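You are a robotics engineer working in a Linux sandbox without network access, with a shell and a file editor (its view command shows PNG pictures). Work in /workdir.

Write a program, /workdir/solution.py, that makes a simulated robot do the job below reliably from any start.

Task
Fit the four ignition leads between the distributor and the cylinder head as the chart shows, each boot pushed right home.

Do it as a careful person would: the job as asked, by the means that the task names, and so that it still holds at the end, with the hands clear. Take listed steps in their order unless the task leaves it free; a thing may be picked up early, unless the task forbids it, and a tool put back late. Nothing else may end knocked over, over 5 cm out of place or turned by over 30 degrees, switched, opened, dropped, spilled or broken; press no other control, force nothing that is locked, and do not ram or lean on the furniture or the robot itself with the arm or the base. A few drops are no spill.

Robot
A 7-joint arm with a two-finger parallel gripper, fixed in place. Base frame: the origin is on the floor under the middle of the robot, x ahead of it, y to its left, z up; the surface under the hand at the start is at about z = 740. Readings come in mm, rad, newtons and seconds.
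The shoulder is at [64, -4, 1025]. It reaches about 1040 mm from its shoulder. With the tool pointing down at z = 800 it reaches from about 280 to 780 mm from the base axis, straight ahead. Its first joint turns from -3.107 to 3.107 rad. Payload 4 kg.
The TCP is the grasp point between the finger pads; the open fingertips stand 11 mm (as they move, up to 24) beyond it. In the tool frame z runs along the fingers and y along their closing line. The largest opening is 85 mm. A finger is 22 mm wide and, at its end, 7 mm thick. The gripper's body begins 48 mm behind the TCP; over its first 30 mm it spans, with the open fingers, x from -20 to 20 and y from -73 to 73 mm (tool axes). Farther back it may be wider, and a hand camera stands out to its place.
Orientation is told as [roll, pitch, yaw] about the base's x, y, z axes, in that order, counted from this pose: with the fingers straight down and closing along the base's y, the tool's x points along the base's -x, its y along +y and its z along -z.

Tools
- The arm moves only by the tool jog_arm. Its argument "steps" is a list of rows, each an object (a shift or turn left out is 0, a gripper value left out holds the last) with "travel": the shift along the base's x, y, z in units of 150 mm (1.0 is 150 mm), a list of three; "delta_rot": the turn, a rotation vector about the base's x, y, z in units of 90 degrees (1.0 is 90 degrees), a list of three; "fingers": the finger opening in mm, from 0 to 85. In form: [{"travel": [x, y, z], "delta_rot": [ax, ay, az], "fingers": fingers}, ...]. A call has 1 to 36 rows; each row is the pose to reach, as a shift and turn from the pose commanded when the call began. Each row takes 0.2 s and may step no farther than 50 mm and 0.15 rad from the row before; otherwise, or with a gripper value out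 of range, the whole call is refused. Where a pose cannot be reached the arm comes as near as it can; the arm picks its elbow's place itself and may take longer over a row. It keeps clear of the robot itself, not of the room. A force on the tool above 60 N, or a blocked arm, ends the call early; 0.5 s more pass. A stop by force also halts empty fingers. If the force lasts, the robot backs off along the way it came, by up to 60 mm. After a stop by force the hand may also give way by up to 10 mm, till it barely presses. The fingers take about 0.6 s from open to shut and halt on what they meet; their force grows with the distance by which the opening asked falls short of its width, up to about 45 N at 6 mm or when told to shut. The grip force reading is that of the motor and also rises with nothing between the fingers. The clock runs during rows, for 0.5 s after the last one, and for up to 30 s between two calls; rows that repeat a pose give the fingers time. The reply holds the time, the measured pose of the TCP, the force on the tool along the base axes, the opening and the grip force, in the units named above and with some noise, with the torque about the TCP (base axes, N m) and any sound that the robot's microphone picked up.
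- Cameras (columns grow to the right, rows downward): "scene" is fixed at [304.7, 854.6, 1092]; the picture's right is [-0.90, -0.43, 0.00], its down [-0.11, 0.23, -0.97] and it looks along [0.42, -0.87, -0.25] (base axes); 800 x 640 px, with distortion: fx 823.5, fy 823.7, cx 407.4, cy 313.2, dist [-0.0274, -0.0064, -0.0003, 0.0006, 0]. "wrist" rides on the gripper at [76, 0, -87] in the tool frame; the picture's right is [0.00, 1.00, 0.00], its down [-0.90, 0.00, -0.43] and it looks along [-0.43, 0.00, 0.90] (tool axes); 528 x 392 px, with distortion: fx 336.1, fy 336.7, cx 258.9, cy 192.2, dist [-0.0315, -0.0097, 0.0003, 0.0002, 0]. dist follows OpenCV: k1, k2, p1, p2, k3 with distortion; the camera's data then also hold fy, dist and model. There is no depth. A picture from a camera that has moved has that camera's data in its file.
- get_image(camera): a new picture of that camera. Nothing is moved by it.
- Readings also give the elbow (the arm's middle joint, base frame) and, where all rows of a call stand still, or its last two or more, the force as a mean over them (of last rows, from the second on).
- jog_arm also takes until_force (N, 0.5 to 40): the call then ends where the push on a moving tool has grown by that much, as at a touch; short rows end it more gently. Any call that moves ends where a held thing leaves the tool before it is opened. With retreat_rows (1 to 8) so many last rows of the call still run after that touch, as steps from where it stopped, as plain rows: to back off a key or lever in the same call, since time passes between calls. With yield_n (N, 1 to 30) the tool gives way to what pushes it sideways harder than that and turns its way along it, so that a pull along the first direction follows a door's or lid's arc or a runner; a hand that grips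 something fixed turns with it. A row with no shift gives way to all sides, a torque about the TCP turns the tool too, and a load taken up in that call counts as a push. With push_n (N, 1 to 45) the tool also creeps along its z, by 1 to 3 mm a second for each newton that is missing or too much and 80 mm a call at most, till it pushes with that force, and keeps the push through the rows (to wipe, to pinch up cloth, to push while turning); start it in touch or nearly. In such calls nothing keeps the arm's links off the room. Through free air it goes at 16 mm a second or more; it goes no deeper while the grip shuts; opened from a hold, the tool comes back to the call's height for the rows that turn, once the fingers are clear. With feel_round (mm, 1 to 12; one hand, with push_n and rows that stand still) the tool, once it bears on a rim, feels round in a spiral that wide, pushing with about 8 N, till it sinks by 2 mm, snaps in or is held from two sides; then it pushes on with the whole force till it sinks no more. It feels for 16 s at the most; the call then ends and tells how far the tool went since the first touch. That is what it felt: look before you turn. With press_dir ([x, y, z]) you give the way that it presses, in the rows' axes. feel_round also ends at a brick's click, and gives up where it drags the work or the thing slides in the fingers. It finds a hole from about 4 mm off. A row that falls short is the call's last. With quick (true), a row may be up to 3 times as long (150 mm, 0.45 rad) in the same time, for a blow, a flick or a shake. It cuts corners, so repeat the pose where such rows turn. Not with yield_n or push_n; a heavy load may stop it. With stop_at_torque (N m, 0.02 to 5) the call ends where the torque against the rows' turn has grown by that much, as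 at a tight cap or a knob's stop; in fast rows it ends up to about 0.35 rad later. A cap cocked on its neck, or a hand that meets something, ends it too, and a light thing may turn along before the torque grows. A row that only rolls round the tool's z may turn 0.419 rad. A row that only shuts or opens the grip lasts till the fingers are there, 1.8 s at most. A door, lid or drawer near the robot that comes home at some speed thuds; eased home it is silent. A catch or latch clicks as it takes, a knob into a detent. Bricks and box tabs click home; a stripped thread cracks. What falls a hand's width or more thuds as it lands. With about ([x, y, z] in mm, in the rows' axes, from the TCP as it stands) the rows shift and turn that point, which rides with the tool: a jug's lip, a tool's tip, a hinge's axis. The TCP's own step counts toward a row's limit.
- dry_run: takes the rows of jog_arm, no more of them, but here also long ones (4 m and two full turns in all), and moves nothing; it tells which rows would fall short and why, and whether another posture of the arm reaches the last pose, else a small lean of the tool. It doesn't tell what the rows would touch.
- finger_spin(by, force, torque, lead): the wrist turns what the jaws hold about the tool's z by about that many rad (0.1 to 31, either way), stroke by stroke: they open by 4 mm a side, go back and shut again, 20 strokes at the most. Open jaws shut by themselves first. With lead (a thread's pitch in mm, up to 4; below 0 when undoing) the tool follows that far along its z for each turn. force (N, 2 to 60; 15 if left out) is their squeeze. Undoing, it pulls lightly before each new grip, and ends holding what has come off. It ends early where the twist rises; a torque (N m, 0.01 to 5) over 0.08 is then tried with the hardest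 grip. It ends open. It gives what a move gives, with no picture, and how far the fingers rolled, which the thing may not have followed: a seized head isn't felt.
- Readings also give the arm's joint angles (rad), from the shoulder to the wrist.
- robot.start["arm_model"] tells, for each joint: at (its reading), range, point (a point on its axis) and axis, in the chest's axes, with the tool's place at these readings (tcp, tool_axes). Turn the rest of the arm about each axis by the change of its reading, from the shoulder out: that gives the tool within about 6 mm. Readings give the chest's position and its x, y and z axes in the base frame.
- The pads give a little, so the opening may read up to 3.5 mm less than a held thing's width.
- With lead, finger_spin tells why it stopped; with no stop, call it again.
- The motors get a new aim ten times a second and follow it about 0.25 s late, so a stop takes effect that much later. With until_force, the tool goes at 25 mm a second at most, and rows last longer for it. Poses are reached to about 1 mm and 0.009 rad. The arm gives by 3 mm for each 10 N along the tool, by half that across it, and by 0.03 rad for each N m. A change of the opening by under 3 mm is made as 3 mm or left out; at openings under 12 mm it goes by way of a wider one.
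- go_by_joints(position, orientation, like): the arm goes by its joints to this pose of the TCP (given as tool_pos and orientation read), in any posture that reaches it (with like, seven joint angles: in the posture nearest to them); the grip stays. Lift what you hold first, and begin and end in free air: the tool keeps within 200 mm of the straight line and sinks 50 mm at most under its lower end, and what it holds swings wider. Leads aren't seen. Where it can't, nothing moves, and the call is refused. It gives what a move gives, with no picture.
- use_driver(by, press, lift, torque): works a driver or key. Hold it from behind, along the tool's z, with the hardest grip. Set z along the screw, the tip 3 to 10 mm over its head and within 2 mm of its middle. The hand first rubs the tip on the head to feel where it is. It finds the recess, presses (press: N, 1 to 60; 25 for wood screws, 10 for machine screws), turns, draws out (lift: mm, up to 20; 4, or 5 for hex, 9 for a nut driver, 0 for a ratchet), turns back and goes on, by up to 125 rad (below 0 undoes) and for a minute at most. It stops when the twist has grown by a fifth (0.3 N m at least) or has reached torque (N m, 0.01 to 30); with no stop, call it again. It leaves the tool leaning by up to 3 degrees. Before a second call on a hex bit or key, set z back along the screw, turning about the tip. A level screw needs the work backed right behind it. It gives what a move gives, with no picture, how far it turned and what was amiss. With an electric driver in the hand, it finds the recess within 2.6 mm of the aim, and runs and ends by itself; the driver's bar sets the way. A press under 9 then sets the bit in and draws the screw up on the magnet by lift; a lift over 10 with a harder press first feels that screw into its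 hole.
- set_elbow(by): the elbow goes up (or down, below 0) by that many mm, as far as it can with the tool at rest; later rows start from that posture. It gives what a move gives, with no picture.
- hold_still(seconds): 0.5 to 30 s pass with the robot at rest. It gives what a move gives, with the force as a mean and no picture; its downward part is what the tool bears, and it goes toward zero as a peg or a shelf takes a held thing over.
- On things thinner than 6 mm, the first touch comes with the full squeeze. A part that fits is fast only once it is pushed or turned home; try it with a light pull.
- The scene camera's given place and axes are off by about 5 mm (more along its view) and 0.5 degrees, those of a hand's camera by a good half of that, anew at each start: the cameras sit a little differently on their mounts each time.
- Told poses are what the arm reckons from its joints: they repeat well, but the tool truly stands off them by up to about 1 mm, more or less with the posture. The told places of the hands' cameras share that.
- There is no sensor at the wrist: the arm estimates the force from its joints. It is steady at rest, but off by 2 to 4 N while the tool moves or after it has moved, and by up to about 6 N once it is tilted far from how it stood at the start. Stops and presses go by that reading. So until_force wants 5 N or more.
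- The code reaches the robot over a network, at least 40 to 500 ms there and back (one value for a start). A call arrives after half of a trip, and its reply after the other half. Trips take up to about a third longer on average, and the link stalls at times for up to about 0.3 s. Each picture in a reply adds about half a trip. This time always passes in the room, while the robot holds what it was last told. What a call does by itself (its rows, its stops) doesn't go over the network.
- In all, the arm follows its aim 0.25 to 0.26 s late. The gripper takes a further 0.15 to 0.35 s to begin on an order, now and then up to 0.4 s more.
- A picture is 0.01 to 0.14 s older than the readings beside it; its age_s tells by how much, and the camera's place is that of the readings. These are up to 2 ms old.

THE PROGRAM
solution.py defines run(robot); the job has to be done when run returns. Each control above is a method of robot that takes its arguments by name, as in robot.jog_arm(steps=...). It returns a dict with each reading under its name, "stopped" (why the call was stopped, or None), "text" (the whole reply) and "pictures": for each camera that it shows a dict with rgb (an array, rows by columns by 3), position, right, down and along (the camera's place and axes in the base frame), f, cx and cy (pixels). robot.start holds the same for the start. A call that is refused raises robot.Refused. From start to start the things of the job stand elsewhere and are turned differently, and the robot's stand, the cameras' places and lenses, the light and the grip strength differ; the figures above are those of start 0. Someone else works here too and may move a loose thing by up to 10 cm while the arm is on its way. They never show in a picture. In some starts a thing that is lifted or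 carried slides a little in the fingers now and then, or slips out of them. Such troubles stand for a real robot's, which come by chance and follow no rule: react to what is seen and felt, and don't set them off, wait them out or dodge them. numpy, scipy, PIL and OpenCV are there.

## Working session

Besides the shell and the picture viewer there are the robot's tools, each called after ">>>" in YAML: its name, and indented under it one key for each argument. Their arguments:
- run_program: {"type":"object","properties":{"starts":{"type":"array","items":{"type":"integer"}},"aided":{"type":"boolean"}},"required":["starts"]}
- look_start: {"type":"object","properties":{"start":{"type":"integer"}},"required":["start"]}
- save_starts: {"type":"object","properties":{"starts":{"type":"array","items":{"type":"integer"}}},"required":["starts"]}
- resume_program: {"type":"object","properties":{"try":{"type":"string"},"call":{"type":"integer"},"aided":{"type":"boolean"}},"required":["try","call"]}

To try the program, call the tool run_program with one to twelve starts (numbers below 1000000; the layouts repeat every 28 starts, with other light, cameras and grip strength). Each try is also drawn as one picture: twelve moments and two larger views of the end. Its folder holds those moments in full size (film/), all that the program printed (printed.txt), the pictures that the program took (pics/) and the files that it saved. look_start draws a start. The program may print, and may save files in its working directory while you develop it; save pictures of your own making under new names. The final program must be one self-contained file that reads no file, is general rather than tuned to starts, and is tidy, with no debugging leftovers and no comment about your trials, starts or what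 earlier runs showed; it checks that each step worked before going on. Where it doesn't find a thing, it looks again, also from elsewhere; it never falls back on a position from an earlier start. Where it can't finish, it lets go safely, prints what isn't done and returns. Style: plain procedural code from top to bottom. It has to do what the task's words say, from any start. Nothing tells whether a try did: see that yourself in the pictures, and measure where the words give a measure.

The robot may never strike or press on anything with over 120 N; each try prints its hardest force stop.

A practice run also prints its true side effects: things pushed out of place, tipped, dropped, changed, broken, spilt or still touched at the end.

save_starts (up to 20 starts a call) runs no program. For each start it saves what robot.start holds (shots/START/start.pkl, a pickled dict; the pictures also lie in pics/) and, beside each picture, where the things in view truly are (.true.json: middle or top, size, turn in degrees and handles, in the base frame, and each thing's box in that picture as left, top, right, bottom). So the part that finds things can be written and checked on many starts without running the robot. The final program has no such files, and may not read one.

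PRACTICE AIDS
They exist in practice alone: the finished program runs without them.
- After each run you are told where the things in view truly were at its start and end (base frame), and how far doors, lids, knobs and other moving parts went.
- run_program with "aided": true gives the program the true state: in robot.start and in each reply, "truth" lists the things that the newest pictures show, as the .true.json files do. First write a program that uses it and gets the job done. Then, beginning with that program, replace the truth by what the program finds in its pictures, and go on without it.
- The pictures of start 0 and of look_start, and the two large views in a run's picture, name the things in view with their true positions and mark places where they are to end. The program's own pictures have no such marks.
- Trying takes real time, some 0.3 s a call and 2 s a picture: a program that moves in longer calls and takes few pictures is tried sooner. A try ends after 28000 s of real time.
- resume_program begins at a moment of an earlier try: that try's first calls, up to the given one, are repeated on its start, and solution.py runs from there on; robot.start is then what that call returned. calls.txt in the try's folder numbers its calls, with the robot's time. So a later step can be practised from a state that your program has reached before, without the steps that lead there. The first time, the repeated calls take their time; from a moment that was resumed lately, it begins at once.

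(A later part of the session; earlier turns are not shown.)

```bash
cd /workdir && cat s/3move.py s/4plan.py
```

```text
# ---------------------------------------------------------------- moving

def pose_now():
    reply = S['reply']
    return np.array(reply['tool_pos'], float), Rotation.from_euler('xyz', reply['orientation']).as_matrix() @ FINGERS_DOWN


def posture_now():
    return np.array(S['reply']['joint angles'], float)


def force_now():
    return np.array(S['reply']['ft_force'], float)


def jog(robot, steps, **options):
    S['reply'] = robot.jog_arm(steps=steps, **options)
    S['snaps'] += 'snap' in (S['reply'].get('heard') or '')
    S['calls'] = S.get('calls', 0) + 1  #D
    if S['reply']['stopped'] or S['reply'].get('heard'): log('   jog:', S['reply']['stopped'], S['reply'].get('heard'), force_now())  #D
    return S['reply']


def set_fingers(robot, width):
    if abs(S['reply']['grip_width'] - width) > 3:
        jog(robot, [{'fingers': float(width)}])


def move(robot, poses, step=30.0, turn=0.13, **options):
    """Takes the tool through the poses; tells whether it arrived."""
    p0, R0 = pose_now()
    rows = between([(p0, R0)] + list(poses), step, turn)
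    for first in range(0, len(rows), 36):
        part = rows[first:first + 36]
        steps = [{'travel': ((p - p0) / 150).tolist(), 'delta_rot': (turn_of(R @ R0.T) / (np.pi / 2)).tolist()}
                 for p, R in part]
        if jog(robot, steps, **options)['stopped']:
            return False
        p0, R0 = part[-1]
    p, R = pose_now()
    if length(p - p0) > 2 or length(turn_of(R @ R0.T)) > 0.03: log('   short', p - p0, turn_of(R @ R0.T), posture_now())  #D
    return length(p - p0) < 4 and length(turn_of(R @ R0.T)) < 0.05


def nudge(robot, shift):
    """Shifts the pose that the arm aims at, wherever the tool is held back; gives the reply."""
    rows = int(np.ceil(length(shift) / 8 + 0.01))
    return jog(robot, [{'travel': (shift * min(k / rows, 1) / 150).tolist()} for k in range(1, rows + 2)])


def raised(q, height):
    """The posture with the hand lifted by `height` and drawn in a little."""
    p, R, _, _ = arm_poses(q[None])
    return solve_arm(q[None], p + height * (UP - 0.4 * heading(bearing(p[0]))), R, 6)[0][0]


def route_cost(route, width, balls):
    """The cost of what the hand would meet, going by the joints through the postures."""
    Q = np.concatenate([np.linspace(a, b, int(np.abs(b - a).max() / 0.06) + 2) for a, b in zip(route, route[1:])])
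    p, R, _, _ = arm_poses(Q)
    room, touch = hand_room(p, R, width), touch_cost(p, R, width, balls + (0, 0, 0, 10, 0))
    return max(0, min(25, room[0] - 1, room[-1] - 1) - room.min()) + max(0, touch.max() - max(touch[0], touch[-1]))


def travel(robot, goal):
    """Takes the empty hand to a posture by the joints, clear of everything; tells whether it arrived."""
    q = posture_now()
    width = WIDE if S['reply']['grip_width'] > AJAR + 5 else AJAR
    routes = [[q, goal]] + [[q, raised(q, h), raised(goal, h), goal] for h in (60, 140)]
    routes += [[q, REST_POSTURE, goal], [q, raised(q, 140), REST_POSTURE, raised(goal, 140), goal]]
    balls = clutter(S['boots'])
    costs = []
    for route in routes:
        costs.append(route_cost(route, width, balls))
        if costs[-1] == 0:
            break
    if len(costs) > 1: log('   routes', np.array(costs))  #D
    route = routes[np.argmin(costs)]
    for a, b in zip(route, route[1:]):
        for q in leg_stops(a, b):
            p, R, _, _ = arm_poses(q[None])
            angles = Rotation.from_matrix(R[0] @ FINGERS_DOWN).as_euler('xyz')
            try:
                S['reply'] = robot.go_by_joints(position=p[0].tolist(), orientation=angles.tolist(), like=q.tolist())
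                S['calls'] = S.get('calls', 0) + 1  #D
            except robot.Refused:
                import traceback; log('   refused', traceback.format_exc()[-300:], posture_now(), q)  #D
                return False
            if np.abs(posture_now() - q).max() > 0.1 or S['reply']['stopped']: log('   gbj off', posture_now(), q, S['reply']['stopped'])  #D
            if S['reply']['stopped']:
                return False
    return True


def leg_stops(a, b):
    """Postures from a to b, so close together that the tool goes nearly straight between them."""
    p = arm_poses(np.linspace(a, b, 9))[0]
    if length(p - np.linspace(p[0], p[-1], 9)).max() < 120 and p[:, 2].min() > min(p[0, 2], p[-1, 2]) - 35:
        return [b]
    return leg_stops(a, (a + b) / 2) + leg_stops((a + b) / 2, b)


def eye_postures(eye, target, near, rolls):
    """Postures that look from `eye` at `target`, the camera rolled by some of `rolls`, and their costs."""
    along = unit(target - eye)
    right = unit(np.cross(along, heading(S['yaw']) + 0.5 * UP))
    camera = np.stack([right, np.cross(along, right), along], 1)
    R = Rotation.from_matrix([camera @ spin(roll) @ LENS_AXES.T for roll in rolls]).as_matrix()
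    p = eye - R @ LENS_AT
    balls = clutter(S['boots']) + (0, 0, 0, 12, 0)
    free = within_reach(p, R) & (hand_room(p, R, WIDE) > 15) & (touch_cost(p, R, WIDE, balls) == 0)
    if not free.any():
        return np.zeros((0, 7)), np.zeros(0)
    seeds = np.repeat([near, REST_POSTURE], free.sum(), 0)
    Q, arrived = solve_arm(seeds, np.tile(p[free], (2, 1)), np.tile(R[free], (2, 1, 1)), 20)
    cost = posture_cost(Q) + 0.4 * length(Q - near) + 0.2 * length(Q - REST_POSTURE)
    return Q[arrived], cost[arrived]


def look(robot, eye, target, rolls=(-30, -15, 0, 15, 30)):
    """A view of `target` from `eye`, or from as near there as the arm gets; None if it can't."""
    for share in (0, 0.1, 0.2, 0.3, 0.45):
        Q, cost = eye_postures(eye + share * (np.array([430, 0, BENCH_Z + 400]) - eye), target, posture_now(), rolls)
        if len(Q) and travel(robot, Q[np.argmin(cost)]):
            if share: log('   eye drawn in', share)  #D
            return take_view(robot)
    log('   no view', eye, target)  #D
    return None


# ---------------------------------------------------------------- planning a grip and its way to a socket

def make_hold(slant, flipped, bite):
    """A boot in the tool frame, `slant` degrees off the fingers, whose corners reach `bite` past its axis.

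    The hand leans off the boot toward `out`. The camera is on the pin's side, or on the cable's if `flipped`.
    """
    s, c = np.sin(np.radians(slant)), np.cos(np.radians(slant))
    mirror = np.array([-1 if flipped else 1, 1, 1])
    d, out = np.array([s, 0, c]) * mirror, np.array([c, 0, -s]) * mirror
    return {'at': (11 * s + 24 * c + 3.5) * d + (bite - 11 * c - 24 * s) * out, 'd': d, 'out': out,
            'back': unit(out - UP), 'kind': (slant, flipped, bite)}


def carrying(hold, at, R):
    """The pose with the tool's axes R that has the held boot at `at`."""
    return at - R @ hold['at'], R


def hold_pose(hold, at, d, out):
    """The tool's pose that puts the held boot at `at`, pointing along `d`, with the hand leaning toward `out`."""
    def axes(d, out):
        side = unit(np.cross(d, out))
        return np.stack([d, side, np.cross(d, side)], 1)
    return carrying(hold, at, axes(d, out) @ axes(hold['d'], hold['out']).T)


def backed(pose, hold, distance, lift=0.0):
    """The pose with the fingers drawn off the boot."""
    return pose[0] + distance * pose[1] @ hold['back'] + lift * UP, pose[1]


def stance_costs(poses, hold, width, balls):
    """For poses at a boot: the cost of what the open hand meets there and on its way off; infinite if barred."""
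    p, R = stacked(poses)
    cost = np.where(within_reach(p, R), 0.0, np.inf)
    for distance, lift, weight in ((0, 0, 1.0), (15, 0, 0.4), (30, 0, 0.3), (45, 0, 0.3), (45, 35, 0.3), (45, 70, 0.3)):
        ok = np.isfinite(cost)
        if ok.any():
            there = backed((p[ok], R[ok]), hold, distance, lift)
            cost[ok] += np.where(hand_room(*there, width) > 0, weight * touch_cost(*there, width, balls), np.inf)
    return cost


def grips_on(boot, kinds, bites, balls):
    """The ways to grip a boot, each with its cost; `kinds` lists (slant, flipped, cost) and `bites` (bite, cost)."""
    at, d = boot['at'], boot['d']
    top = unit(UP - d[2] * d + 1e-6 * across(d)[0])
    own = np.column_stack([boot['cable'], np.tile((2.0, 0.3), (len(boot['cable']), 1))])
    grips = []
    for slant, flipped, dislike in kinds:
        for bite, shallow in bites:
            hold = make_hold(slant, flipped, bite)
            poses = [hold_pose(hold, at, d, turned(d * np.radians(roll)) @ top) for roll in range(-180, 180, 20)]
            for width, narrow in ((AJAR, 0.0), (NARROW, 0.8)):
                costs = stance_costs(poses, hold, width, balls) + touch_cost(*stacked(poses), width, own, jaws=False)
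                grips += [{'boot': boot, 'hold': hold, 'pose': pose, 'width': width,
                           'cost': cost + dislike + shallow + narrow + repeat_cost(pose)}
                          for pose, cost in zip(poses, costs) if np.isfinite(cost)]
                poses = [pose for pose, cost in zip(poses, costs) if cost > 0.8]
                if not poses:
                    break
    return grips


def repeat_cost(pose):
    """The cost of gripping where, and as, a grip has just failed."""
    return sum(1.5 + 1.5 * (length(turn_of(R @ pose[1].T)) < 0.3)
               for p, R in filter(None, S['misses']) if length(p - pose[0]) < 30)


def righting(grip):
    """The turn that points the gripped boot down, and the bearing toward which the hand then leans."""
    swing = turn_onto(grip['boot']['d'], -UP)
    return swing, bearing(turned(swing) @ grip['pose'][1] @ grip['hold']['out'])


def droop_bearing(grip):
    """The bearing toward which the cable will hang once the boot is righted: off the hand, toward its own curl."""
    boot = grip['boot']
    side = across(boot['d'])[0]
    side = side if (boot['cable'][:20] - boot['at']).mean(0) @ side > 0 else -side
    return bearing(turned(righting(grip)[0]) @ (0.8 * side - 0.6 * UP))


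def landing_spots(name, balls):
    """Places on the bench, beside the engine, for the free end of the lead in a socket, and their costs."""
    side = np.sign(SOCKETS[name][1])
    angles = np.arange(55, 121, 5)
    spots = S['sockets'][name] + 205 * np.array([heading(S['yaw'] + side * angle) for angle in angles])
    spots[:, 2] = BENCH_Z
    room = length(spots[:, None, :2] - balls[:, :2]).min(1, initial=99)
    walls = np.min([solid_gap(spots + 35 * heading(a) + 10 * UP) for a in range(0, 360, 45)], 0) < 9
    return spots, ((angles - 80) / 40) ** 2 + 1.5 * ramp(room, 45, 10) + 3 * walls


def first_end_options(grip, name, lean, landing):
    """For a lead that is loose at both ends: (cost, turn about the vertical, where to be as the free end lands)."""
    about = wrap(lean - grip['lean'])
    droop = grip['droop'] + about
    spots, costs = landing
    costs = costs + (wrap(bearing(spots - S['sockets'][name]) - droop) / 45) ** 2
    best = np.argmin(costs)
    return [(costs[best] + abs(turn) / 600, turn, spots[best] - 152 * heading(droop))
            for turn in (about, about - 360 * np.sign(about)) if abs(turn) < 290]


def lifting_stops(boot):
    """The places through which a boot rises till its loose lead hangs free."""
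    over = (boot['at'] + boot['cable'].mean(0)) / 2
    return boot['at'] + 30 * UP, boot['at'] + 90 * UP + 0.3 * (over - boot['at']), np.r_[over[:2], BENCH_Z + 300]


def first_end_way(grip, name, about, out):
    """Lifts the lead clear, turns it, and comes down so that its free end trails away from the socket."""
    hold, R, socket = grip['hold'], grip['pose'][1], S['sockets'][name]
    swing = righting(grip)[0]
    steep = min(np.linspace(0, 1, 11), key=lambda share: (turned(share * swing) @ R)[2, 2])
    stops = [(at, share, 0) for at, share in zip(lifting_stops(grip['boot']), (0, 0, steep))]
    stops += [(np.r_[out[:2], BENCH_Z + height], share, about) for height, share in ((300, steep), (270, 1), (125, 1))]
    stops += [(socket + height * UP, 1, about) for height in (45, HOVER)]
    way = [carrying(hold, at, spin(turn) @ turned(share * swing) @ R) for at, share, turn in stops]
    return way[:2] + [drawn_in(*pose) for pose in way[2:5]] + way[5:]


def second_end_options(grip, name, lean):
    """For a lead that is fitted at one end: (cost, turn about the vertical, swing about the fitted end)."""
    root = grip['boot']['mate']['at']
    sweep = wrap(bearing(S['sockets'][name] - root) - bearing(grip['boot']['at'] - root))
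    twist = wrap(lean - grip['lean'] - 2 * sweep)
    return [((t / 130) ** 2, 2 * sweep + t, sweep) for t in (twist, twist - 360 * np.sign(twist)) if abs(t) < 240]


def second_end_way(grip, name, about, sweep, height, radius, beyond):
    """Swings the boot round the lead's fitted end, at a height and radius, to above its socket."""
    boot, hold, R = grip['boot'], grip['hold'], grip['pose'][1]
    root, socket, swing = boot['mate']['at'], S['sockets'][name], righting(grip)[0]
    marks = (0, 0.3, 0.75, 1)
    radii = (length((boot['at'] - root)[:2]), radius, radius, length((socket - root)[:2]))
    heights = (boot['at'][2] + 20, socket[2] + height, socket[2] + height, socket[2] + 35)
    bearings = bearing(boot['at'] - root) + np.array([0, 0.1 * sweep, sweep + np.sign(sweep) * beyond, sweep])
    way = []
    for s in (0, 0.15, 0.3, 0.41, 0.52, 0.64, 0.75, 0.88, 1):
        at = root + np.interp(s, marks, radii) * heading(np.interp(s, marks, bearings))
        at[2] = np.interp(s, marks, heights)
        A = spin(about * ramp(s, 0.1, 0.8)) @ turned(swing * ramp(s, 0, 0.9)) @ R
        way.append(carrying(hold, at, A))
    return way + [carrying(hold, socket + HOVER * UP, A)]


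def carry_cost(grip, way, balls):
    """The cost of what the hand and the held boot meet along a way; infinite if it is solid or the cable is too short."""
    hold, mate = grip['hold'], grip['boot']['mate']
    p, R = stacked(between(way, 12, 0.15))
    boot = p[:, None] + (hold['at'] + np.arange(10, -41, -10)[:, None] * hold['d']) @ R.transpose(0, 2, 1)
    taut = 0
    if mate is not None and mate['socket']:
        chord = boot[:, -1] - tail(mate)
        bends = np.arccos(np.clip([unit(chord) @ UP, (unit(chord) * (R @ hold['d'])).sum(1)], -1, 1))
        needed = length(chord) + 20 * (bends - np.sin(bends)).sum(0)
        if needed.max() > max(CABLE - 15, needed[0] + 3):
            return np.inf
        taut = ramp(needed[len(needed) // 4:].max(), CABLE - 50, CABLE - 15)
    if solid_gap(boot[:-3]).min() < 10 or hand_room(p[::2], R[::2], SHUT).min() < 3:
        return np.inf
    gap = length(boot[:, :, None] - balls[:, :3]).min(1) - balls[:, 3]
    return taut + 0.3 * (touch_cost(p, R, SHUT, balls).sum() + (ramp(gap, 18, 6) @ balls[:, 4]).sum())


def best_way(grip, name, about, swing, balls):
    """The cheapest way for a gripped boot to above a socket, and its cost."""
    mate = grip['boot']['mate']
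    if mate is None or not mate['socket']:
        way = first_end_way(grip, name, about, swing)
        return way, carry_cost(grip, way, balls)
    best = (None, np.inf)
    for extra, shape in enumerate(((45, 150, 0), (70, 130, 0), (100, 130, 0), (125, 130, 0), (125, 100, 15), (150, 100, 15), (170, 75, 25))):
        if best[1] > 0.1 * extra + 0.1:
            way = second_end_way(grip, name, about, swing, *shape)
            cost = carry_cost(grip, way, balls) + 0.1 * extra
            if cost < best[1]:
                best = (way, cost)
    return best


def pinned_cost(boot):
    """The cost of lifting a lead that has another lying over it."""
    above = clutter(S['boots'], both_ends(boot))[:, None, :3] - boot['cable']
    return 2.0 * ((length(above[..., :2]) < 5) & (above[..., 2] > 1)).any()


def plan_fit(boots, name, limit):
    """The cheapest plan to take one of the boots to a socket: its grip, way and starting posture; None if over `limit`."""
    kinds = [(25, False, 0.1), (35, False, 0.0), (45, False, 0.0), (55, False, 0.3), (65, False, 0.6),
             (75, True, 0.5), (90, True, 1.0)]
    leans = np.arange(0, 360, 15) + S['yaw']
    options = []
    for boot in boots:
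        second = boot['mate'] is not None and boot['mate']['socket']
        balls = clutter(S['boots'], [boot] if second else both_ends(boot))
        awkward = 0 if second else pinned_cost(boot) + 1.5 * (on_side(boot['at']) * SOCKETS[name][1] < 0)
        landing, at_socket = landing_spots(name, balls), {}
        for grip in grips_on(boot, kinds, ((11.0, 0.0), (5.8, 0.4), (4.5, 1.5)), clutter(S['boots'], [boot])):
            hold = grip['hold']
            grip.update(lean=righting(grip)[1], droop=droop_bearing(grip))
            if hold['kind'] not in at_socket:
                poses = [hold_pose(hold, S['sockets'][name], -UP, heading(lean)) for lean in leans]
                at_socket[hold['kind']] = stance_costs(poses, hold, AJAR, balls)
            for lean, cost in zip(leans, at_socket[hold['kind']] + grip['cost'] + awkward):
                if cost < limit:
                    turns = second_end_options(grip, name, lean) if second else first_end_options(grip, name, lean, landing)
                    options += [(cost + more, about, swing, grip, balls) for more, about, swing in turns]
    options.sort(key=lambda option: option[0])
    plan, tried = None, {}
    for cost, about, swing, grip, balls in options:
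        if cost > limit or sum(tried.values()) > (40 if plan else 250):
            break
        if tried.get(id(grip), 0) >= 8:
            continue
        tried[id(grip)] = tried.get(id(grip), 0) + 1
        way, meeting = best_way(grip, name, about, swing, balls)
        if cost + meeting > limit:
            continue
        hold, home = grip['hold'], (way[-1][0] - HOVER * UP, way[-1][1])
        posture, strain = way_cost([backed(grip['pose'], hold, 45, 35), grip['pose']] + way + [home, backed(home, hold, 45, 35)])
        if cost + meeting + strain < limit:
            plan = dict(grip, way=way, posture=posture, cost=cost + meeting + strain)
            plan['info'] = 'kind %s w %d grip %.2f static %.2f carry %.2f strain %.2f about %.0f swing %s lean %.0f' % (hold['kind'], grip['width'], grip['cost'], cost, meeting, strain, about, np.round(swing), (righting(grip)[1] + about) % 360)  #D
            limit = plan['cost'] - 0.15
    log('plan', name, len(options), sum(tried.values()), plan and (plan['info'], plan['boot']['at'], plan['posture']))  #D
    return plan


def laying_way(grip, strip, ahead):
    """Lifts a loose lead clear and lays it along the bench at `strip`, the gripped end ahead (1) or behind (-1)."""
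    boot, hold, R = grip['boot'], grip['hold'], grip['pose'][1]
    A = spin(S['yaw'] + 90 - 90 * ahead - bearing(boot['d'])) @ R
    stops = ((200, 300), (200, 235), (30, 70), (0, 12 + 30 * abs(boot['d'][2])))
    way = [carrying(hold, at, R) for at in lifting_stops(boot)]
    way += [carrying(hold, on_bench(75 + ahead * (150 - back) * grip['endward'], strip, z), A) for back, z in stops]
    return way[:2] + [drawn_in(*pose) for pose in way[2:5]] + way[5:]


def plan_shift(boots):
    """The cheapest plan to take a loose lead by a boot or its cable and lay it out beside the engine; or None."""
    kinds = [(slant, flipped, 0.0) for slant in (70, 90) for flipped in (False, True)]
    options = []
    for boot in boots:
        line = np.concatenate([boot['at'] - np.outer(np.arange(0, BOOT, 5), boot['d']), boot['cable']])
        line[:, 2] = np.where(np.abs(line[:, 2] - BENCH_Z) < 6, BENCH_Z + 3, line[:, 2])
        balls = clutter(S['boots'], both_ends(boot))
        strips = {}
        for strip in (-310, -240, 240, 310):
            spots = np.linspace(on_bench(-90, strip), on_bench(240, strip), 12)
            room = length(spots[:, None, :2] - balls[:, :2]).min(initial=99)
            strips[strip] = 3 * ramp(room, 60, 15) + abs(strip - on_side(boot['at'])) / 200 + pinned_cost(boot)
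        for i in [3] + list(range(12, min(len(line) - 2, 34), 4)):
            d = unit(line[i - 2] - line[i + 2])
            bites = ((11.0, 0.0), (5.8, 0.3)) if i == 3 else ((8.0, 0.6), (2.0, 1.2))
            for grip in grips_on(dict(boot, at=line[i] + 14.5 * d, d=d), kinds, bites, balls):
                grip['endward'] = 1 - i / 36
                for ahead in (1, -1):
                    turn = abs(wrap(S['yaw'] + 90 - 90 * ahead - bearing(d)))
                    options += [(grip['cost'] + i / 20 + turn / 120 + cost, strip, ahead, grip, balls)
                                for strip, cost in strips.items()]
    options.sort(key=lambda option: option[0])
    plan, limit = None, 25
    for cost, strip, ahead, grip, balls in options[:150]:
        if cost < limit:
            way = laying_way(grip, strip, ahead)
            cost += carry_cost(grip, way, balls)
        if cost < limit:
            posture, strain = way_cost([backed(grip['pose'], grip['hold'], 45, 35), grip['pose']] + way)
            if cost + strain < limit:
                plan, limit = dict(grip, way=way, posture=posture), cost + strain - 0.3
                plan['info'] = (grip['hold']['kind'], grip['endward'], grip['cost'], cost, strain, strip, ahead)  #D
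    log('shift plan', len(options), plan and (plan['info'], plan['boot']['at'], plan['posture']))  #D
    return plan
```

```bash
cd /workdir && cat s/5job.py; cat build.py sub.py
```

```text
# ---------------------------------------------------------------- looking round

def true_err(at, d):  #D
    T = [t for t in S.get('truth') or [] if 'boot' in t['name']]  #D
    if not T: return ''  #D
    c = at - 13 * d; t = min(T, key=lambda t: length(np.array(t['centre']) - c))  #D
    tilt = np.degrees(np.arccos(-d[2]))  #D
    return 'ERR %s tilt %.0f/%s yaw %.0f/%s' % (c - t['centre'], tilt, t.get('tilt'), (bearing(d) + 90) % 180, t.get('yaw'))  #D
#D
#D
def locate_engine(robot):
    """Finds the distributor and the head, then measures their sockets and the camera's mount from close by."""
    p, R, _, _ = arm_poses(np.array([[0.0, 0.0, 0.0, 1.35, 0.0, 0.9, 0.0]]))
    down = turned(turn_onto(R[0] @ LENS_AXES[:, 2], -UP)) @ R[0]
    for x, y in ((540, 0), (540, 150), (540, -150), (430, 0), (620, 0)):
        angles = Rotation.from_matrix(down @ FINGERS_DOWN).as_euler('xyz')
        S['reply'] = robot.go_by_joints(position=[x, y, BENCH_Z + 320], orientation=angles.tolist(), like=REST_POSTURE.tolist())
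        S['calls'] = S.get('calls', 0) + 1  #D
        views = [take_view(robot)]
        score, S['origin'], S['yaw'] = find_engine(views[0])
        log('engine', score, S['origin'], S['yaw'], posture_now())  #D
        if score > 0.55:
            for *eye, roll in ((70, -150, 220, 90), (-50, -60, 210, 130), (90, 0, 250, 0), (-50, 60, 210, -130), (70, 150, 220, -90)):
                views.append(look(robot, on_bench(*eye), on_bench(70, 0, 60), (roll - 20, roll, roll + 20)))
            if calibrate([v for v in views if v], S['origin'], S['yaw']):
                return True
    return False


def read_chart(robot):
    """The chart as the scene camera shows it, or else the wrist camera from one of several places; or None."""
    chart = chart_in(as_view(robot.start['pictures']['scene']))
    for eye in ((0, 0, 420), (0, 150, 400), (0, -150, 400), (-40, 0, 380)):
        view = None if chart else look(robot, on_bench(*eye), on_bench(284, 0, 170), range(0, 360, 30))
        chart = chart or view and chart_in(view)
    return chart


def note_empty(name):
    S['plugged'].pop(name, None)
    S['home'].discard(name)


def survey(robot, side=0):
    """Looks over the whole bench, or over the engine and one side of it, and notes the boots and cables."""
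    zigzag = 20 - 85 * (-1) ** (np.arange(7) + len(S['misses']))
    stations = [(x, y) for x, y in zip(zigzag, np.linspace(-310, 310, 7)) if y * side > -150]
    if on_side(pose_now()[0]) > 0 if side == 0 else side < 0:
        stations.reverse()
    set_fingers(robot, WIDE)
    views = [look(robot, on_bench(x, y, 410), on_bench(45 + 0.2 * x, 0.9 * y)) for x, y in stations]
    views = [v for v in views if v]
    t0 = time.process_time()  #D
    for name in SOCKETS:
        if looks_empty(views, name):
            note_empty(name)
    S['boots'] = read_bench(views)
    log('survey', [v['n'] for v in views], '%.1fs' % (time.process_time() - t0), list(S['fill'].values()))  #D
    for i, b in enumerate(S['boots']): log('  ', i, b['socket'], b['at'] - S['origin'], b['d'], '%.2f' % b.get('score', 1), len(b['cable']), '%.2f' % b.get('link', -1), [j for j, o in enumerate(S['boots']) if o is b['mate']], true_err(b['at'], b['d']))  #D


def measure_boot(robot, boot, near):
    """Looks at a boot closely from two sides and corrects its pose; gives the views, or None if it isn't there."""
    target = middle(boot)
    choices = []
    for rise in np.radians((35, 50, 65)):
        for about in range(0, 360, 30):
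            back = np.cos(rise) * heading(about) + np.sin(rise) * UP
            if solid_gap(target + np.arange(25, 200, 8.0)[:, None] * back).min() > 12:
                Q, cost = eye_postures(target + 215 * back, target, near, range(0, 360, 30))
                if len(Q):
                    choices.append((Q[np.argmin(cost)], cost.min(), np.cross(back, boot['d'])))
    pairs = [(a, b) for a in choices for b in choices if a is not b]
    if not pairs:
        return None
    pair = min(pairs, key=lambda c: c[0][1] + 1.05 * c[1][1] - 8 * min(length(np.cross(c[0][2], c[1][2])), 0.8))
    views = [take_view(robot) for q, _, _ in pair if travel(robot, q)]
    at, d = fit_boot(views, boot['at'], boot['d'], (6.0, 0.3))
    score = boot_score(views, at[None], d[None])[0]  #D
    log('measure', [v['n'] for v in views], 'q %.2f' % length(np.cross(pair[0][2], pair[1][2])), at - boot['at'], d - boot['d'], '%.2f' % score, at, d, true_err(at, d))  #D
    if len(views) < 2 or min(outline_match(v, at, d) for v in views) < 0.3:
        return None
    boot['at'], boot['d'] = at, d
    return views


# ---------------------------------------------------------------- handling a lead

def close_on(robot, plan, pose):
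    """Feels its way to the gripping pose, down to the bench if that is near, and shuts the fingers there."""
    hold = plan['hold']
    gap = (pose[0] + hand_model(plan['width'])[0] @ pose[1].T)[:, 2].min() - BENCH_Z
    deep = backed(pose, hold, 0, -gap - 0.8) if -2 < gap < 2.5 else pose
    if move(robot, [backed(pose, hold, 3)], step=5, until_force=8) and move(robot, [deep] * 2):
        log('at', pose_now()[0] - pose[0], force_now())  #D
        set_fingers(robot, 0)
        log('shut', S['reply']['grip_width'], S['reply']['gripper_force'], pose_now()[0] - pose[0], force_now())  #D


def approach(robot, plan):
    """Brings the open fingers to just short of the planned grip; tells whether they arrived."""
    set_fingers(robot, plan['width'])
    stops = [backed(plan['pose'], plan['hold'], distance) for distance in (45, 22)]
    return travel(robot, plan['posture']) and move(robot, stops, step=15)


def holding():
    return SHUT - 3 < S['reply']['grip_width'] < SHUT + 2.5


def pick(robot, plan, views):
    """Grips the planned boot after a last look at it; gives its place in the hand, or None."""
    boot, hold = plan['boot'], plan['hold']
    view = take_view(robot)
    at, d = fit_boot(views + [view], boot['at'], boot['d'], (3.0, 0.1), (2.5, 1.5))
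    log('pre', view['n'], at - boot['at'], d - boot['d'], true_err(at, d))  #D
    if outline_match(view, at, d) > 0.35:
        close_on(robot, plan, hold_pose(hold, at, d, plan['pose'][1] @ hold['out']))
    p, R = pose_now()
    return dict(hold, at=(at - p) @ R * (1, 0, 1), d=unit(d @ R * (1, 0, 1))) if holding() else None


def rise(robot):
    travel(robot, raised(posture_now(), max(BENCH_Z + 270 - pose_now()[0][2], 10)))


def let_go(robot, hold, width=AJAR):
    """Opens the fingers, draws them off the boot and lifts the hand clear; gives a close view of what it left."""
    pose = pose_now()
    set_fingers(robot, width)
    move(robot, [backed(pose, hold, 25)], step=8)
    view = take_view(robot)
    move(robot, [backed(pose, hold, 45), backed(pose, hold, 45, 70)], step=15)
    rise(robot)
    return view


def put_back(robot, plan):
    """Retraces the planned way with whatever is still held, and lets go where it was picked."""
    rows = between([backed(plan['pose'], plan['hold'], 0, 3)] * 2 + plan['way'], 16, 0.1)
    (p, R), (here, axes) = stacked(rows), pose_now()
    nearest = np.argmin(length(p - here) + 100 * length(turn_of(R @ axes.T)))
    if S['reply']['grip_width'] > 2:
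        move(robot, rows[nearest::-1])
    if S['reply']['grip_width'] > 2:
        let_go(robot, plan['hold'], plan['width'])
    else:
        rise(robot)


def shift_lead(robot, boots):
    """Lays a loose lead out beside the engine, where its boots are easy to take."""
    plan = plan_shift(boots)
    S['misses'].append(plan and plan['pose'])
    if not plan or not approach(robot, plan):
        return rise(robot)
    take_view(robot)  #D
    close_on(robot, plan, plan['pose'])
    if not 2 < S['reply']['grip_width'] < SHUT + 2.5:
        let_go(robot, plan['hold'], plan['width'])
    elif move(robot, plan['way'], step=16, turn=0.1):
        let_go(robot, plan['hold'])
    else:
        put_back(robot, plan)


# ---------------------------------------------------------------- pushing a boot home

def seen_in_hand(robot, hold):
    """The held boot's shoulder and direction in the tool frame, as a fresh view shows them."""
    view = take_view(robot)
    p, R = pose_now()
    at, d = fit_boot([view], p + R @ hold['at'], R @ hold['d'], (3.0, 0.03), (5.0, 3.0, 1.5))
    log('hand', view['n'], (at - p) @ R - hold['at'], d @ R - hold['d'], S['reply']['grip_width'], true_err(p + R @ hold['at'], R @ hold['d']))  #D
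    return (at - p) @ R, d @ R


def after_sliding(robot, hold):
    """The hold, corrected by how far the boot is seen to have slid in the fingers."""
    at, d = seen_in_hand(robot, hold)
    if length(at - hold['seen'][0]) < 1:
        return hold
    return dict(hold, at=hold['at'] + at - hold['seen'][0], d=unit(hold['d'] + d - hold['seen'][1]), seen=(at, d))


def shoulder_height(hold, name):
    p, R = pose_now()
    return (p + R @ hold['at'] - S['sockets'][name])[2]


def ease_off(robot, rest):
    """Takes the load off the held boot."""
    for _ in range(6):
        push = force_now() - rest
        if length(push) < 4:
            break
        nudge(robot, np.clip(push * (0.2, 0.2, 0.4), -10, 10))


def wiggle(robot):
    """Rocks the held boot once round, so that its pin doesn't bind."""
    circle = [1.3 * heading(angle) for angle in range(0, 361, 45)] + [np.zeros(3)] * 2
    jog(robot, [{'travel': (shift / 150).tolist()} for shift in circle])


def press(robot, hold, name, rest):
    """Pushes the boot straight down, giving way sideways; tells whether it went 'home', met the 'rim' or 'stuck'."""
    snaps, outcome = S['snaps'], 'stuck'
    push = shift = np.zeros(3)
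    for _ in range(30):
        shift = np.r_[0.2 * push[:2] + 0.5 * shift[:2], -3.0] if push[2] > 2 else -3.0 * UP
        stopped = nudge(robot, shift)['stopped']
        push, height = force_now() - rest, shoulder_height(hold, name)
        log('   push', shift, push, 'sh', pose_now()[0] + pose_now()[1] @ hold['at'] - S['sockets'][name], S['reply']['grip_width'])  #D
        if push[2] > 20 and height > 9.5:
            outcome = 'rim'
        elif push[2] > S.get('wig', 30) and S['snaps'] == snaps:
            wiggle(robot)
            log('   push wiggled', force_now() - rest, 'sh', pose_now()[0] + pose_now()[1] @ hold['at'] - S['sockets'][name])  #D
        if outcome == 'rim' or S['snaps'] > snaps or push[2] > S.get('most', 49) or height < -6 or stopped:
            break
    if S['snaps'] > snaps and push[2] < 40:
        nudge(robot, -2 * UP)
    ease_off(robot, rest)
    log('press', name, 'home' if S['snaps'] > snaps else outcome, force_now() - rest)  #D
    return 'home' if S['snaps'] > snaps else outcome


def tipped(hold, degrees):
    """The hold with the boot turned between the pads, its pin toward the hand."""
    swing = turned(np.radians(degrees) * unit(np.cross(hold['d'], hold['out'])))
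    return dict(hold, at=hold['at'] + BODY / 2 * (swing @ hold['d'] - hold['d']), d=swing @ hold['d'])


def plug_in(robot, hold, name):
    """Sets the held boot over its socket and presses it in, trying round the spot if it meets the rim."""
    socket, lean = S['sockets'][name], unit(pose_now()[1] @ hold['out'] * (1, 1, 0))
    for tilt, aside in ((0, 0), (4.5, 0), (-4.5, 0), (0, 2), (0, -2), (9, 0), (-9, 0), (14, 0), (-14, 0)):
        hold = after_sliding(robot, hold)
        guess = tipped(hold, tilt)
        hover = hold_pose(guess, socket + aside * np.cross(UP, lean) + HOVER * UP, -UP, lean)
        if not (move(robot, [hover] * 2, step=6) and holding()):
            break
        nudge(robot, -3 * UP)
        rest = force_now()
        outcome = press(robot, guess, name, rest)
        if outcome == 'stuck' and holding():
            fresh = make_hold(*hold['kind'][:2], 9.0)
            set_fingers(robot, NARROW)
            move(robot, [hold_pose(fresh, socket + 5 * UP, -UP, lean)] * 2, step=6)
            set_fingers(robot, 0)
            outcome = press(robot, fresh, name, rest) if holding() else 'stuck'
        if outcome != 'rim':
            return outcome
        move(robot, [hover] * 2, step=6)
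    return 'rim'


# ---------------------------------------------------------------- the job

def boots_for(name):
    """The boots that may go into a socket: the one that stands in it, its lead's free end, or else any loose lead's."""
    root = S['partner'][name]
    if name in S['plugged']:
        boots = [b for b in S['boots'] if b['socket'] == name]
    else:
        boots = [b for b in S['boots'] if not b['socket']]
    return [b for b in boots if (b['mate'] and b['mate']['socket']) == (root if root in S['plugged'] else None)]


def fit_end(robot, name):
    """One try to fit a boot in a socket; a loose lead that lies awkwardly is only laid out for the next try."""
    boots = boots_for(name)
    loose = not {name, S['partner'][name]} & set(S['plugged'])
    limit = min(6 + 4 * len(S['misses']), 16) if loose else 14
    plan = plan_fit(boots, name, limit)
    if loose and not plan:
        return shift_lead(robot, boots)
    miss = plan and plan['pose']
    views = plan and measure_boot(robot, plan['boot'], plan['posture'])
    plan = views and plan_fit([plan['boot']], name, limit + 3)
    S['misses'].append(plan['pose'] if plan else miss)
    if not plan or not approach(robot, plan):
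        return rise(robot)
    hold = pick(robot, plan, views)
    if not hold:
        return let_go(robot, plan['hold'], plan['width'])
    hold['seen'] = seen_in_hand(robot, hold)
    note_empty(name)
    arrived = move(robot, plan['way'], step=16, turn=0.1)
    robot.get_image(camera='scene'); S['calls'] += 1  #D
    if S['reply']['grip_width'] < 2:
        S['misses'].pop()
    outcome = plug_in(robot, hold, name) if arrived and holding() else 'rim'
    if outcome == 'rim':
        return put_back(robot, plan)
    height = standing_height(let_go(robot, hold), name)
    log('seated', name, outcome, height)  #D
    robot.get_image(camera='scene'); S['calls'] += 1  #D
    S['misses'].clear()
    S['plugged'][name] = max(height, 0)
    if outcome == 'home' and height < 3.5:
        S['plugged'][name] = 0
        S['home'].add(name)


def fit_lead(robot, letter):
    """Fits the lead from a distributor socket to its cylinder, one end after the other, in up to ten tries."""
    ends = (letter, S['partner'][letter])
    S['misses'].clear()
    for _ in range(10):
        if S['home'].issuperset(ends):
            break
        survey(robot, np.sign(SOCKETS[letter][1]) if letter in S['home'] and not S['misses'] else 0)
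        name, other = sorted(ends, key=lambda end: (end in S['home'], end not in S['plugged']))
        if len(S['misses']) % 4 == 3 and other in S['plugged'] and name not in S['plugged']:
            # The free end can't be had: the fitted end is taken out, so that the lead is laid anew.
            name = other
        log('=====', name, len(S['misses']))  #D
        fit_end(robot, name)


def run(robot):
    S.update(reply=robot.start, arm=read_arm(robot.start), mount=np.zeros(6), hands={}, snaps=0,
             boots=[], plugged={}, home=set(), misses=[])
    if not locate_engine(robot):
        print('Not done: the distributor and the cylinder head were not found; no lead is fitted.')
        return
    chart = read_chart(robot)
    if not chart:
        print('Not done: the chart could not be read; no lead is fitted.')
        return
    S['partner'] = {**chart, **{digit: letter for letter, digit in chart.items()}}
    for _ in range(3):
        for letter in 'ADBC':
            fit_lead(robot, letter)
        survey(robot)
        if len(S['home']) == len(SOCKETS):
            break
    for letter, digit in sorted(chart.items()):
        print(f'Lead {letter}-{digit} is fitted.' if S['home'] >= {letter, digit} else f'Not done: lead {letter}-{digit}.')
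import glob,sys,re
src=''.join(open(f).read() for f in sorted(glob.glob('/workdir/s/[0-9]*.py')))
if 'final' in sys.argv:
    src=''.join(l for l in src.splitlines(True) if not l.rstrip().endswith('#D'))
for a in sys.argv[1:]:
    if a.endswith('.py'):
        src+='''

def resume(robot, name, n):
    with open('/workdir/runs/%s/meta.pkl' % name, 'rb') as f:
        for _ in range(n): m = pickle.load(f)
    S.update(m); S.update(reply=robot.start, hands={}, npic=0, snaps=0)
    if 'fitted' in m: S.update(plugged=dict.fromkeys(S['fitted'],0),home=set(S['fitted']),misses=[],partner=dict(zip('ABCD1342','1342ABCD')))

'''+open(a).read()
compile(src,'solution.py','exec')
open('/workdir/solution.py','w').write(src)
print(len(src.splitlines()),'lines')
def sub(f,a,b):
    f='/workdir/s/'+f; s=open(f).read(); assert s.count(a)==1,(f,a,s.count(a)); open(f,'w').write(s.replace(a,b))
def redef(f,name,new):
    """replace a whole top-level function"""
    import re
    f='/workdir/s/'+f; s=open(f).read()
    m=re.search(r'^def %s\(.*?(?=^\n\n(def |# ---)|\Z)'%name,s,re.S|re.M); assert m,name
    end=m.end(); body=s[m.start():end]
    tail='\n\n' if end==len(s) and body.endswith('\n\n\n') else ''
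    if not new.strip(): s=s[:m.start()]+s[end:].lstrip('\n')
    else: s=s[:m.start()]+new.strip('\n')+'\n'+tail+s[end:]
    open(f,'w').write(s)
```

View /workdir/start0/pics/000_scene.png

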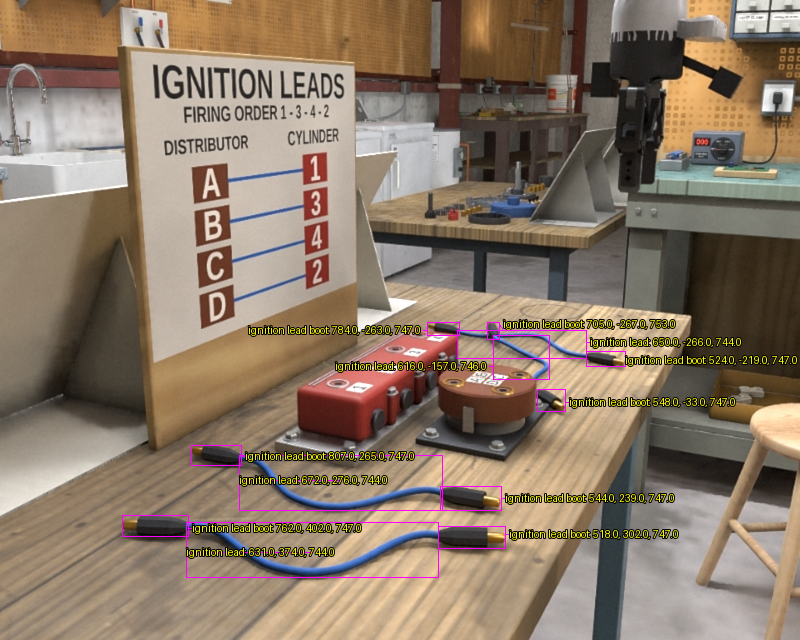

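```bash
cd /workdir && cat w/o.py w/sm.py w/t6.py w/tl.py w/lg.sh; ls runs; ls runs/016_start7
```

```text
import json,sys,glob,os
exec(compile(''.join(open(f).read() for f in sorted(glob.glob('/workdir/s/[0-9]*.py'))),'/workdir/solution.py','exec'))
def log(*a): print(*a)
def load(f):
    f=f[:-4] if f.endswith('.png') else f
    c=json.load(open(f+'.json'))
    for k in ('position','right','down','along','dist'): c[k]=np.array(c[k],float)
    c['rgb']=cv2.imread(f+'.png')[:,:,::-1].astype(np.float32)
    return c
def prep(v,width):
    v=remount(v,S['mount']); v['maps']=classify(v,width); v['ridge']=cable_ridge(v['maps']); return v
class Run:
    def __init__(s,name):
        s.dir=glob.glob('/workdir/runs/'+name)[0]; s.meta=[None]
        with open(s.dir+'/meta.pkl','rb') as f:
            while 1:
                try: s.meta.append(pickle.load(f))
                except EOFError: break
        s.files=sorted(glob.glob(s.dir+'/pics/*_wrist.png'),key=lambda f:int(os.path.basename(f).split('_')[0]))
    def state(s,n):
        S.update(s.meta[n]); S.setdefault('hands',{})
        if 'fitted' in s.meta[n]: S.update(plugged=dict.fromkeys(S['fitted'],0),home=set(S['fitted']),misses=[],partner=dict(zip('ABCD1342','1342ABCD')))
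    def view(s,n):
        s.state(n); v=prep(load(s.files[n]),S['reply']['grip_width']); v['n']=n; return v
def draw(v,boots=(),k=1.2,maps=False):
    im=(v['maps'][...,:3]*255).astype(np.uint8) if maps else v['rgb'].astype(np.uint8)
    im=cv2.resize(im,None,fx=k,fy=k,interpolation=cv2.INTER_CUBIC)
    for i,b in enumerate(boots):
        for u in (project(v,boot_outline(v,b['at'],b['d'])[0])+.5)*k:
            if np.abs(u).max()<5000: cv2.circle(im,tuple(int(a) for a in u),0 if k<2 else 1,(0,255,0),-1)
        if 'cable' in b:
            cv2.polylines(im,[((project(v,b['cable'])+.5)*k).astype(np.int32)],False,[(255,255,0),(255,0,255),(255,255,255),(255,128,0)][i%4],1)
            u=(project(v,b['at'])+.5)*k
            if np.abs(u).max()<5000: cv2.putText(im,str(i),(int(u[0])+8,int(u[1])),0,.5,(0,255,0),1)
    cv2.putText(im,str(v.get('n','')),(4,16),0,.6,(255,255,0),2)
    return im[:,:,::-1]
def grid(ims,cols,out='/workdir/w/a.png'):
    ims=list(ims)
    while len(ims)%cols: ims.append(np.zeros_like(ims[0]))
    cv2.imwrite(out,np.vstack([np.hstack(ims[k:k+cols]) for k in range(0,len(ims),cols)]))
import sys,glob,re,numpy as np
def nums(s): return [float(x) for x in re.findall(r'-?\d+\.?\d*(?:e-?\d+)?',s)]
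for d in sorted(glob.glob('/workdir/runs/%s*'%sys.argv[1]),key=lambda d:int(d.split('start')[1])):
    out=[]
    try: L=open(d+'/log.txt').read().splitlines()
    except FileNotFoundError: continue
    for l in L:
        m=re.match(r' *(\d+) +([\d.]+) +(.*)',l)
        if not m: continue
        c,t,s=m.groups()
        if s.startswith('====='): out.append('| %s@%s'%(s.split()[1],c))
        elif s.startswith('plan '):
            k=re.search(r"kind \((\d+), (\w)\w+, ([\d.]+)\).*static ([\d.]+) carry ([\d.]+) strain ([\d.]+)",s)
            if out and out[-1].startswith('k'): out.pop()
            out.append('k%s%s/%.0f=%.0f'%(k[1],'f'*(k[2]=='T'),float(k[3]),float(k[4])+float(k[5])+float(k[6])) if k else 'NOPLAN')
        elif s.startswith('shift plan'): out.append('SHIFT'+('-none' if s.endswith('None') else ''))
        elif s.startswith('jog:'):
            if 'None snap' in s: out.append('%.0fN'%nums(s)[-1])
            else: out.append('<%s@%s>'%(s[5:s.index('[')].replace('None','').strip()[:40],c))
        elif s.startswith('press') and 'home' not in s: out.append(s.split()[2].upper())
        elif s.startswith('routes') and min(nums(s))>0: out.append('route%.0f@%s'%(min(nums(s)),c))
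        elif s.startswith('refused'): out.append('refused@'+c)
        elif s.startswith('no view'): out.append('noview')
        elif s.startswith('gbj off') and not s.endswith('None'): out.append('GBJSTOP@'+c)
        elif s.startswith('hand') and np.linalg.norm(nums(s)[1:4])>1.3: out.append('slid%.1f'%np.linalg.norm(nums(s)[1:4]))
        elif s.startswith('short') and np.linalg.norm(nums(s)[:3])>4: out.append('short%.0f@%s'%(np.linalg.norm(nums(s)[:3]),c))
        elif s.startswith('seated') and abs(nums(s.split()[-1])[0])>1.2: out.append('h%.1f'%float(s.split()[-1]))
    pr=open(d+'/printed.txt').read()
    print(d.split('/')[-1],t,'s',pr.count('is fitted'),'fitted',' '.join(out))
exec(open('/workdir/w/o.py').read())
import re
data=[]
for dd in sorted(glob.glob('/workdir/runs/01[56]*')):
    r=Run(dd.split('/')[-1]); txt=open(dd+'/log.txt').read()
    for n,name,oc,h in re.findall(r'seat (\d+) .*?seated (\w) (\w+) (\S+)',txt,re.S):
        v=r.view(int(n)); data.append((v,name,oc,float(h),{k:S[k] for k in ('origin','yaw','sockets')},dd[-2:]))
pickle.dump(data,open('/tmp/seat.pkl','wb'))
data.sort(key=lambda x:-x[3]); ims=[]
for v,name,oc,h,st,run in data[:10]:
    S.update(st); im=draw(v,[{'at':S['sockets'][name],'d':-UP}],2.5); u=(project(v,S['sockets'][name]+15*UP)*2.5).astype(int)
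    im=np.ascontiguousarray(im[u[1]-170:u[1]+170,u[0]-140:u[0]+140]); cv2.putText(im,'%s %s %s %.1f'%(run,name,oc,h),(4,20),0,.6,(0,255,255),2); ims.append(im)
grid(ims,5)
import sys,glob,re,numpy as np
def nums(s): return [float(x) for x in re.findall(r'-?\d+\.?\d*(?:e-?\d+)?',s)]
rows=[]
for d in sorted(glob.glob('/workdir/runs/%s*'%sys.argv[1])):
    cur=None
    for l in open(d+'/log.txt'):
        m=re.match(r' *(\d+) +([\d.]+) +(.*)',l)
        if not m: continue
        c,t,s=m.groups()
        if s.startswith('====='): cur=dict(run=d.split('start')[1],n=s.split()[1],hand=[],rim=0,sh=None); rows.append(cur)
        elif s.startswith('plan ') and 'kind' in s: cur['k']=re.search(r"kind \((.*?)\)",s)[1]; cur['about']=nums(s[s.index('about'):])[0]
        elif s.startswith('shut'): cur['shut']=nums(s)
        elif s.startswith('hand') and 'ERR' in s: cur['hand'].append((nums(s)[1:4],nums(s[s.index('ERR'):])))
        elif s.startswith('press') and 'rim' in s: cur['rim']+=1
for r in sorted([r for r in rows if len(r['hand'])>1],key=lambda r:r['k']):
    e=r['hand'][1][1]
    if len(sys.argv)>2 and not r['rim'] and abs(e[4])<3: continue
    print(r['run'],r['n'],r['k'].replace('False, ','').replace('True, ','f '),'F%.0f dz %.1f'%(r['shut'][1],r['shut'][4]),'tilt',e[4],'err',np.round(e[:3],1),'rim',r['rim'])
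import collections
print(collections.Counter(r['k'] for r in rows if len(r['hand'])>1))
#!/bin/bash
# lg.sh run_start : brief log
grep -vE "   push|^ *[0-9]+ +[0-9.]+    [0-9]+ (None|[A-D1-4]) |match|planned in|routes|gbj off|eye drawn" /workdir/runs/$1/log.txt | sed -E "s/, array\(\[[^]]*\]\)\)$//; s/array//; s/  +/ /g" | cut -c1-${2:-200}
003_start0
004_start0
005_start0
006_start15
006_start18
006_start2
007_start0
008_start1
008_start15
008_start2
009_start0
009_start15
009_start18
009_start2
010_start0
010_start15
010_start18
010_start2
011_start18
012_start18
013_start15
013_start18
013_start5
014_start15
015_start15
016_start1
016_start13
016_start18
016_start19
016_start20
016_start22
016_start3
016_start4
016_start5
016_start6
016_start7
016_start8
calls.txt
film
film.png
log.txt
meta.pkl
pics
printed.txt
solution.py
```

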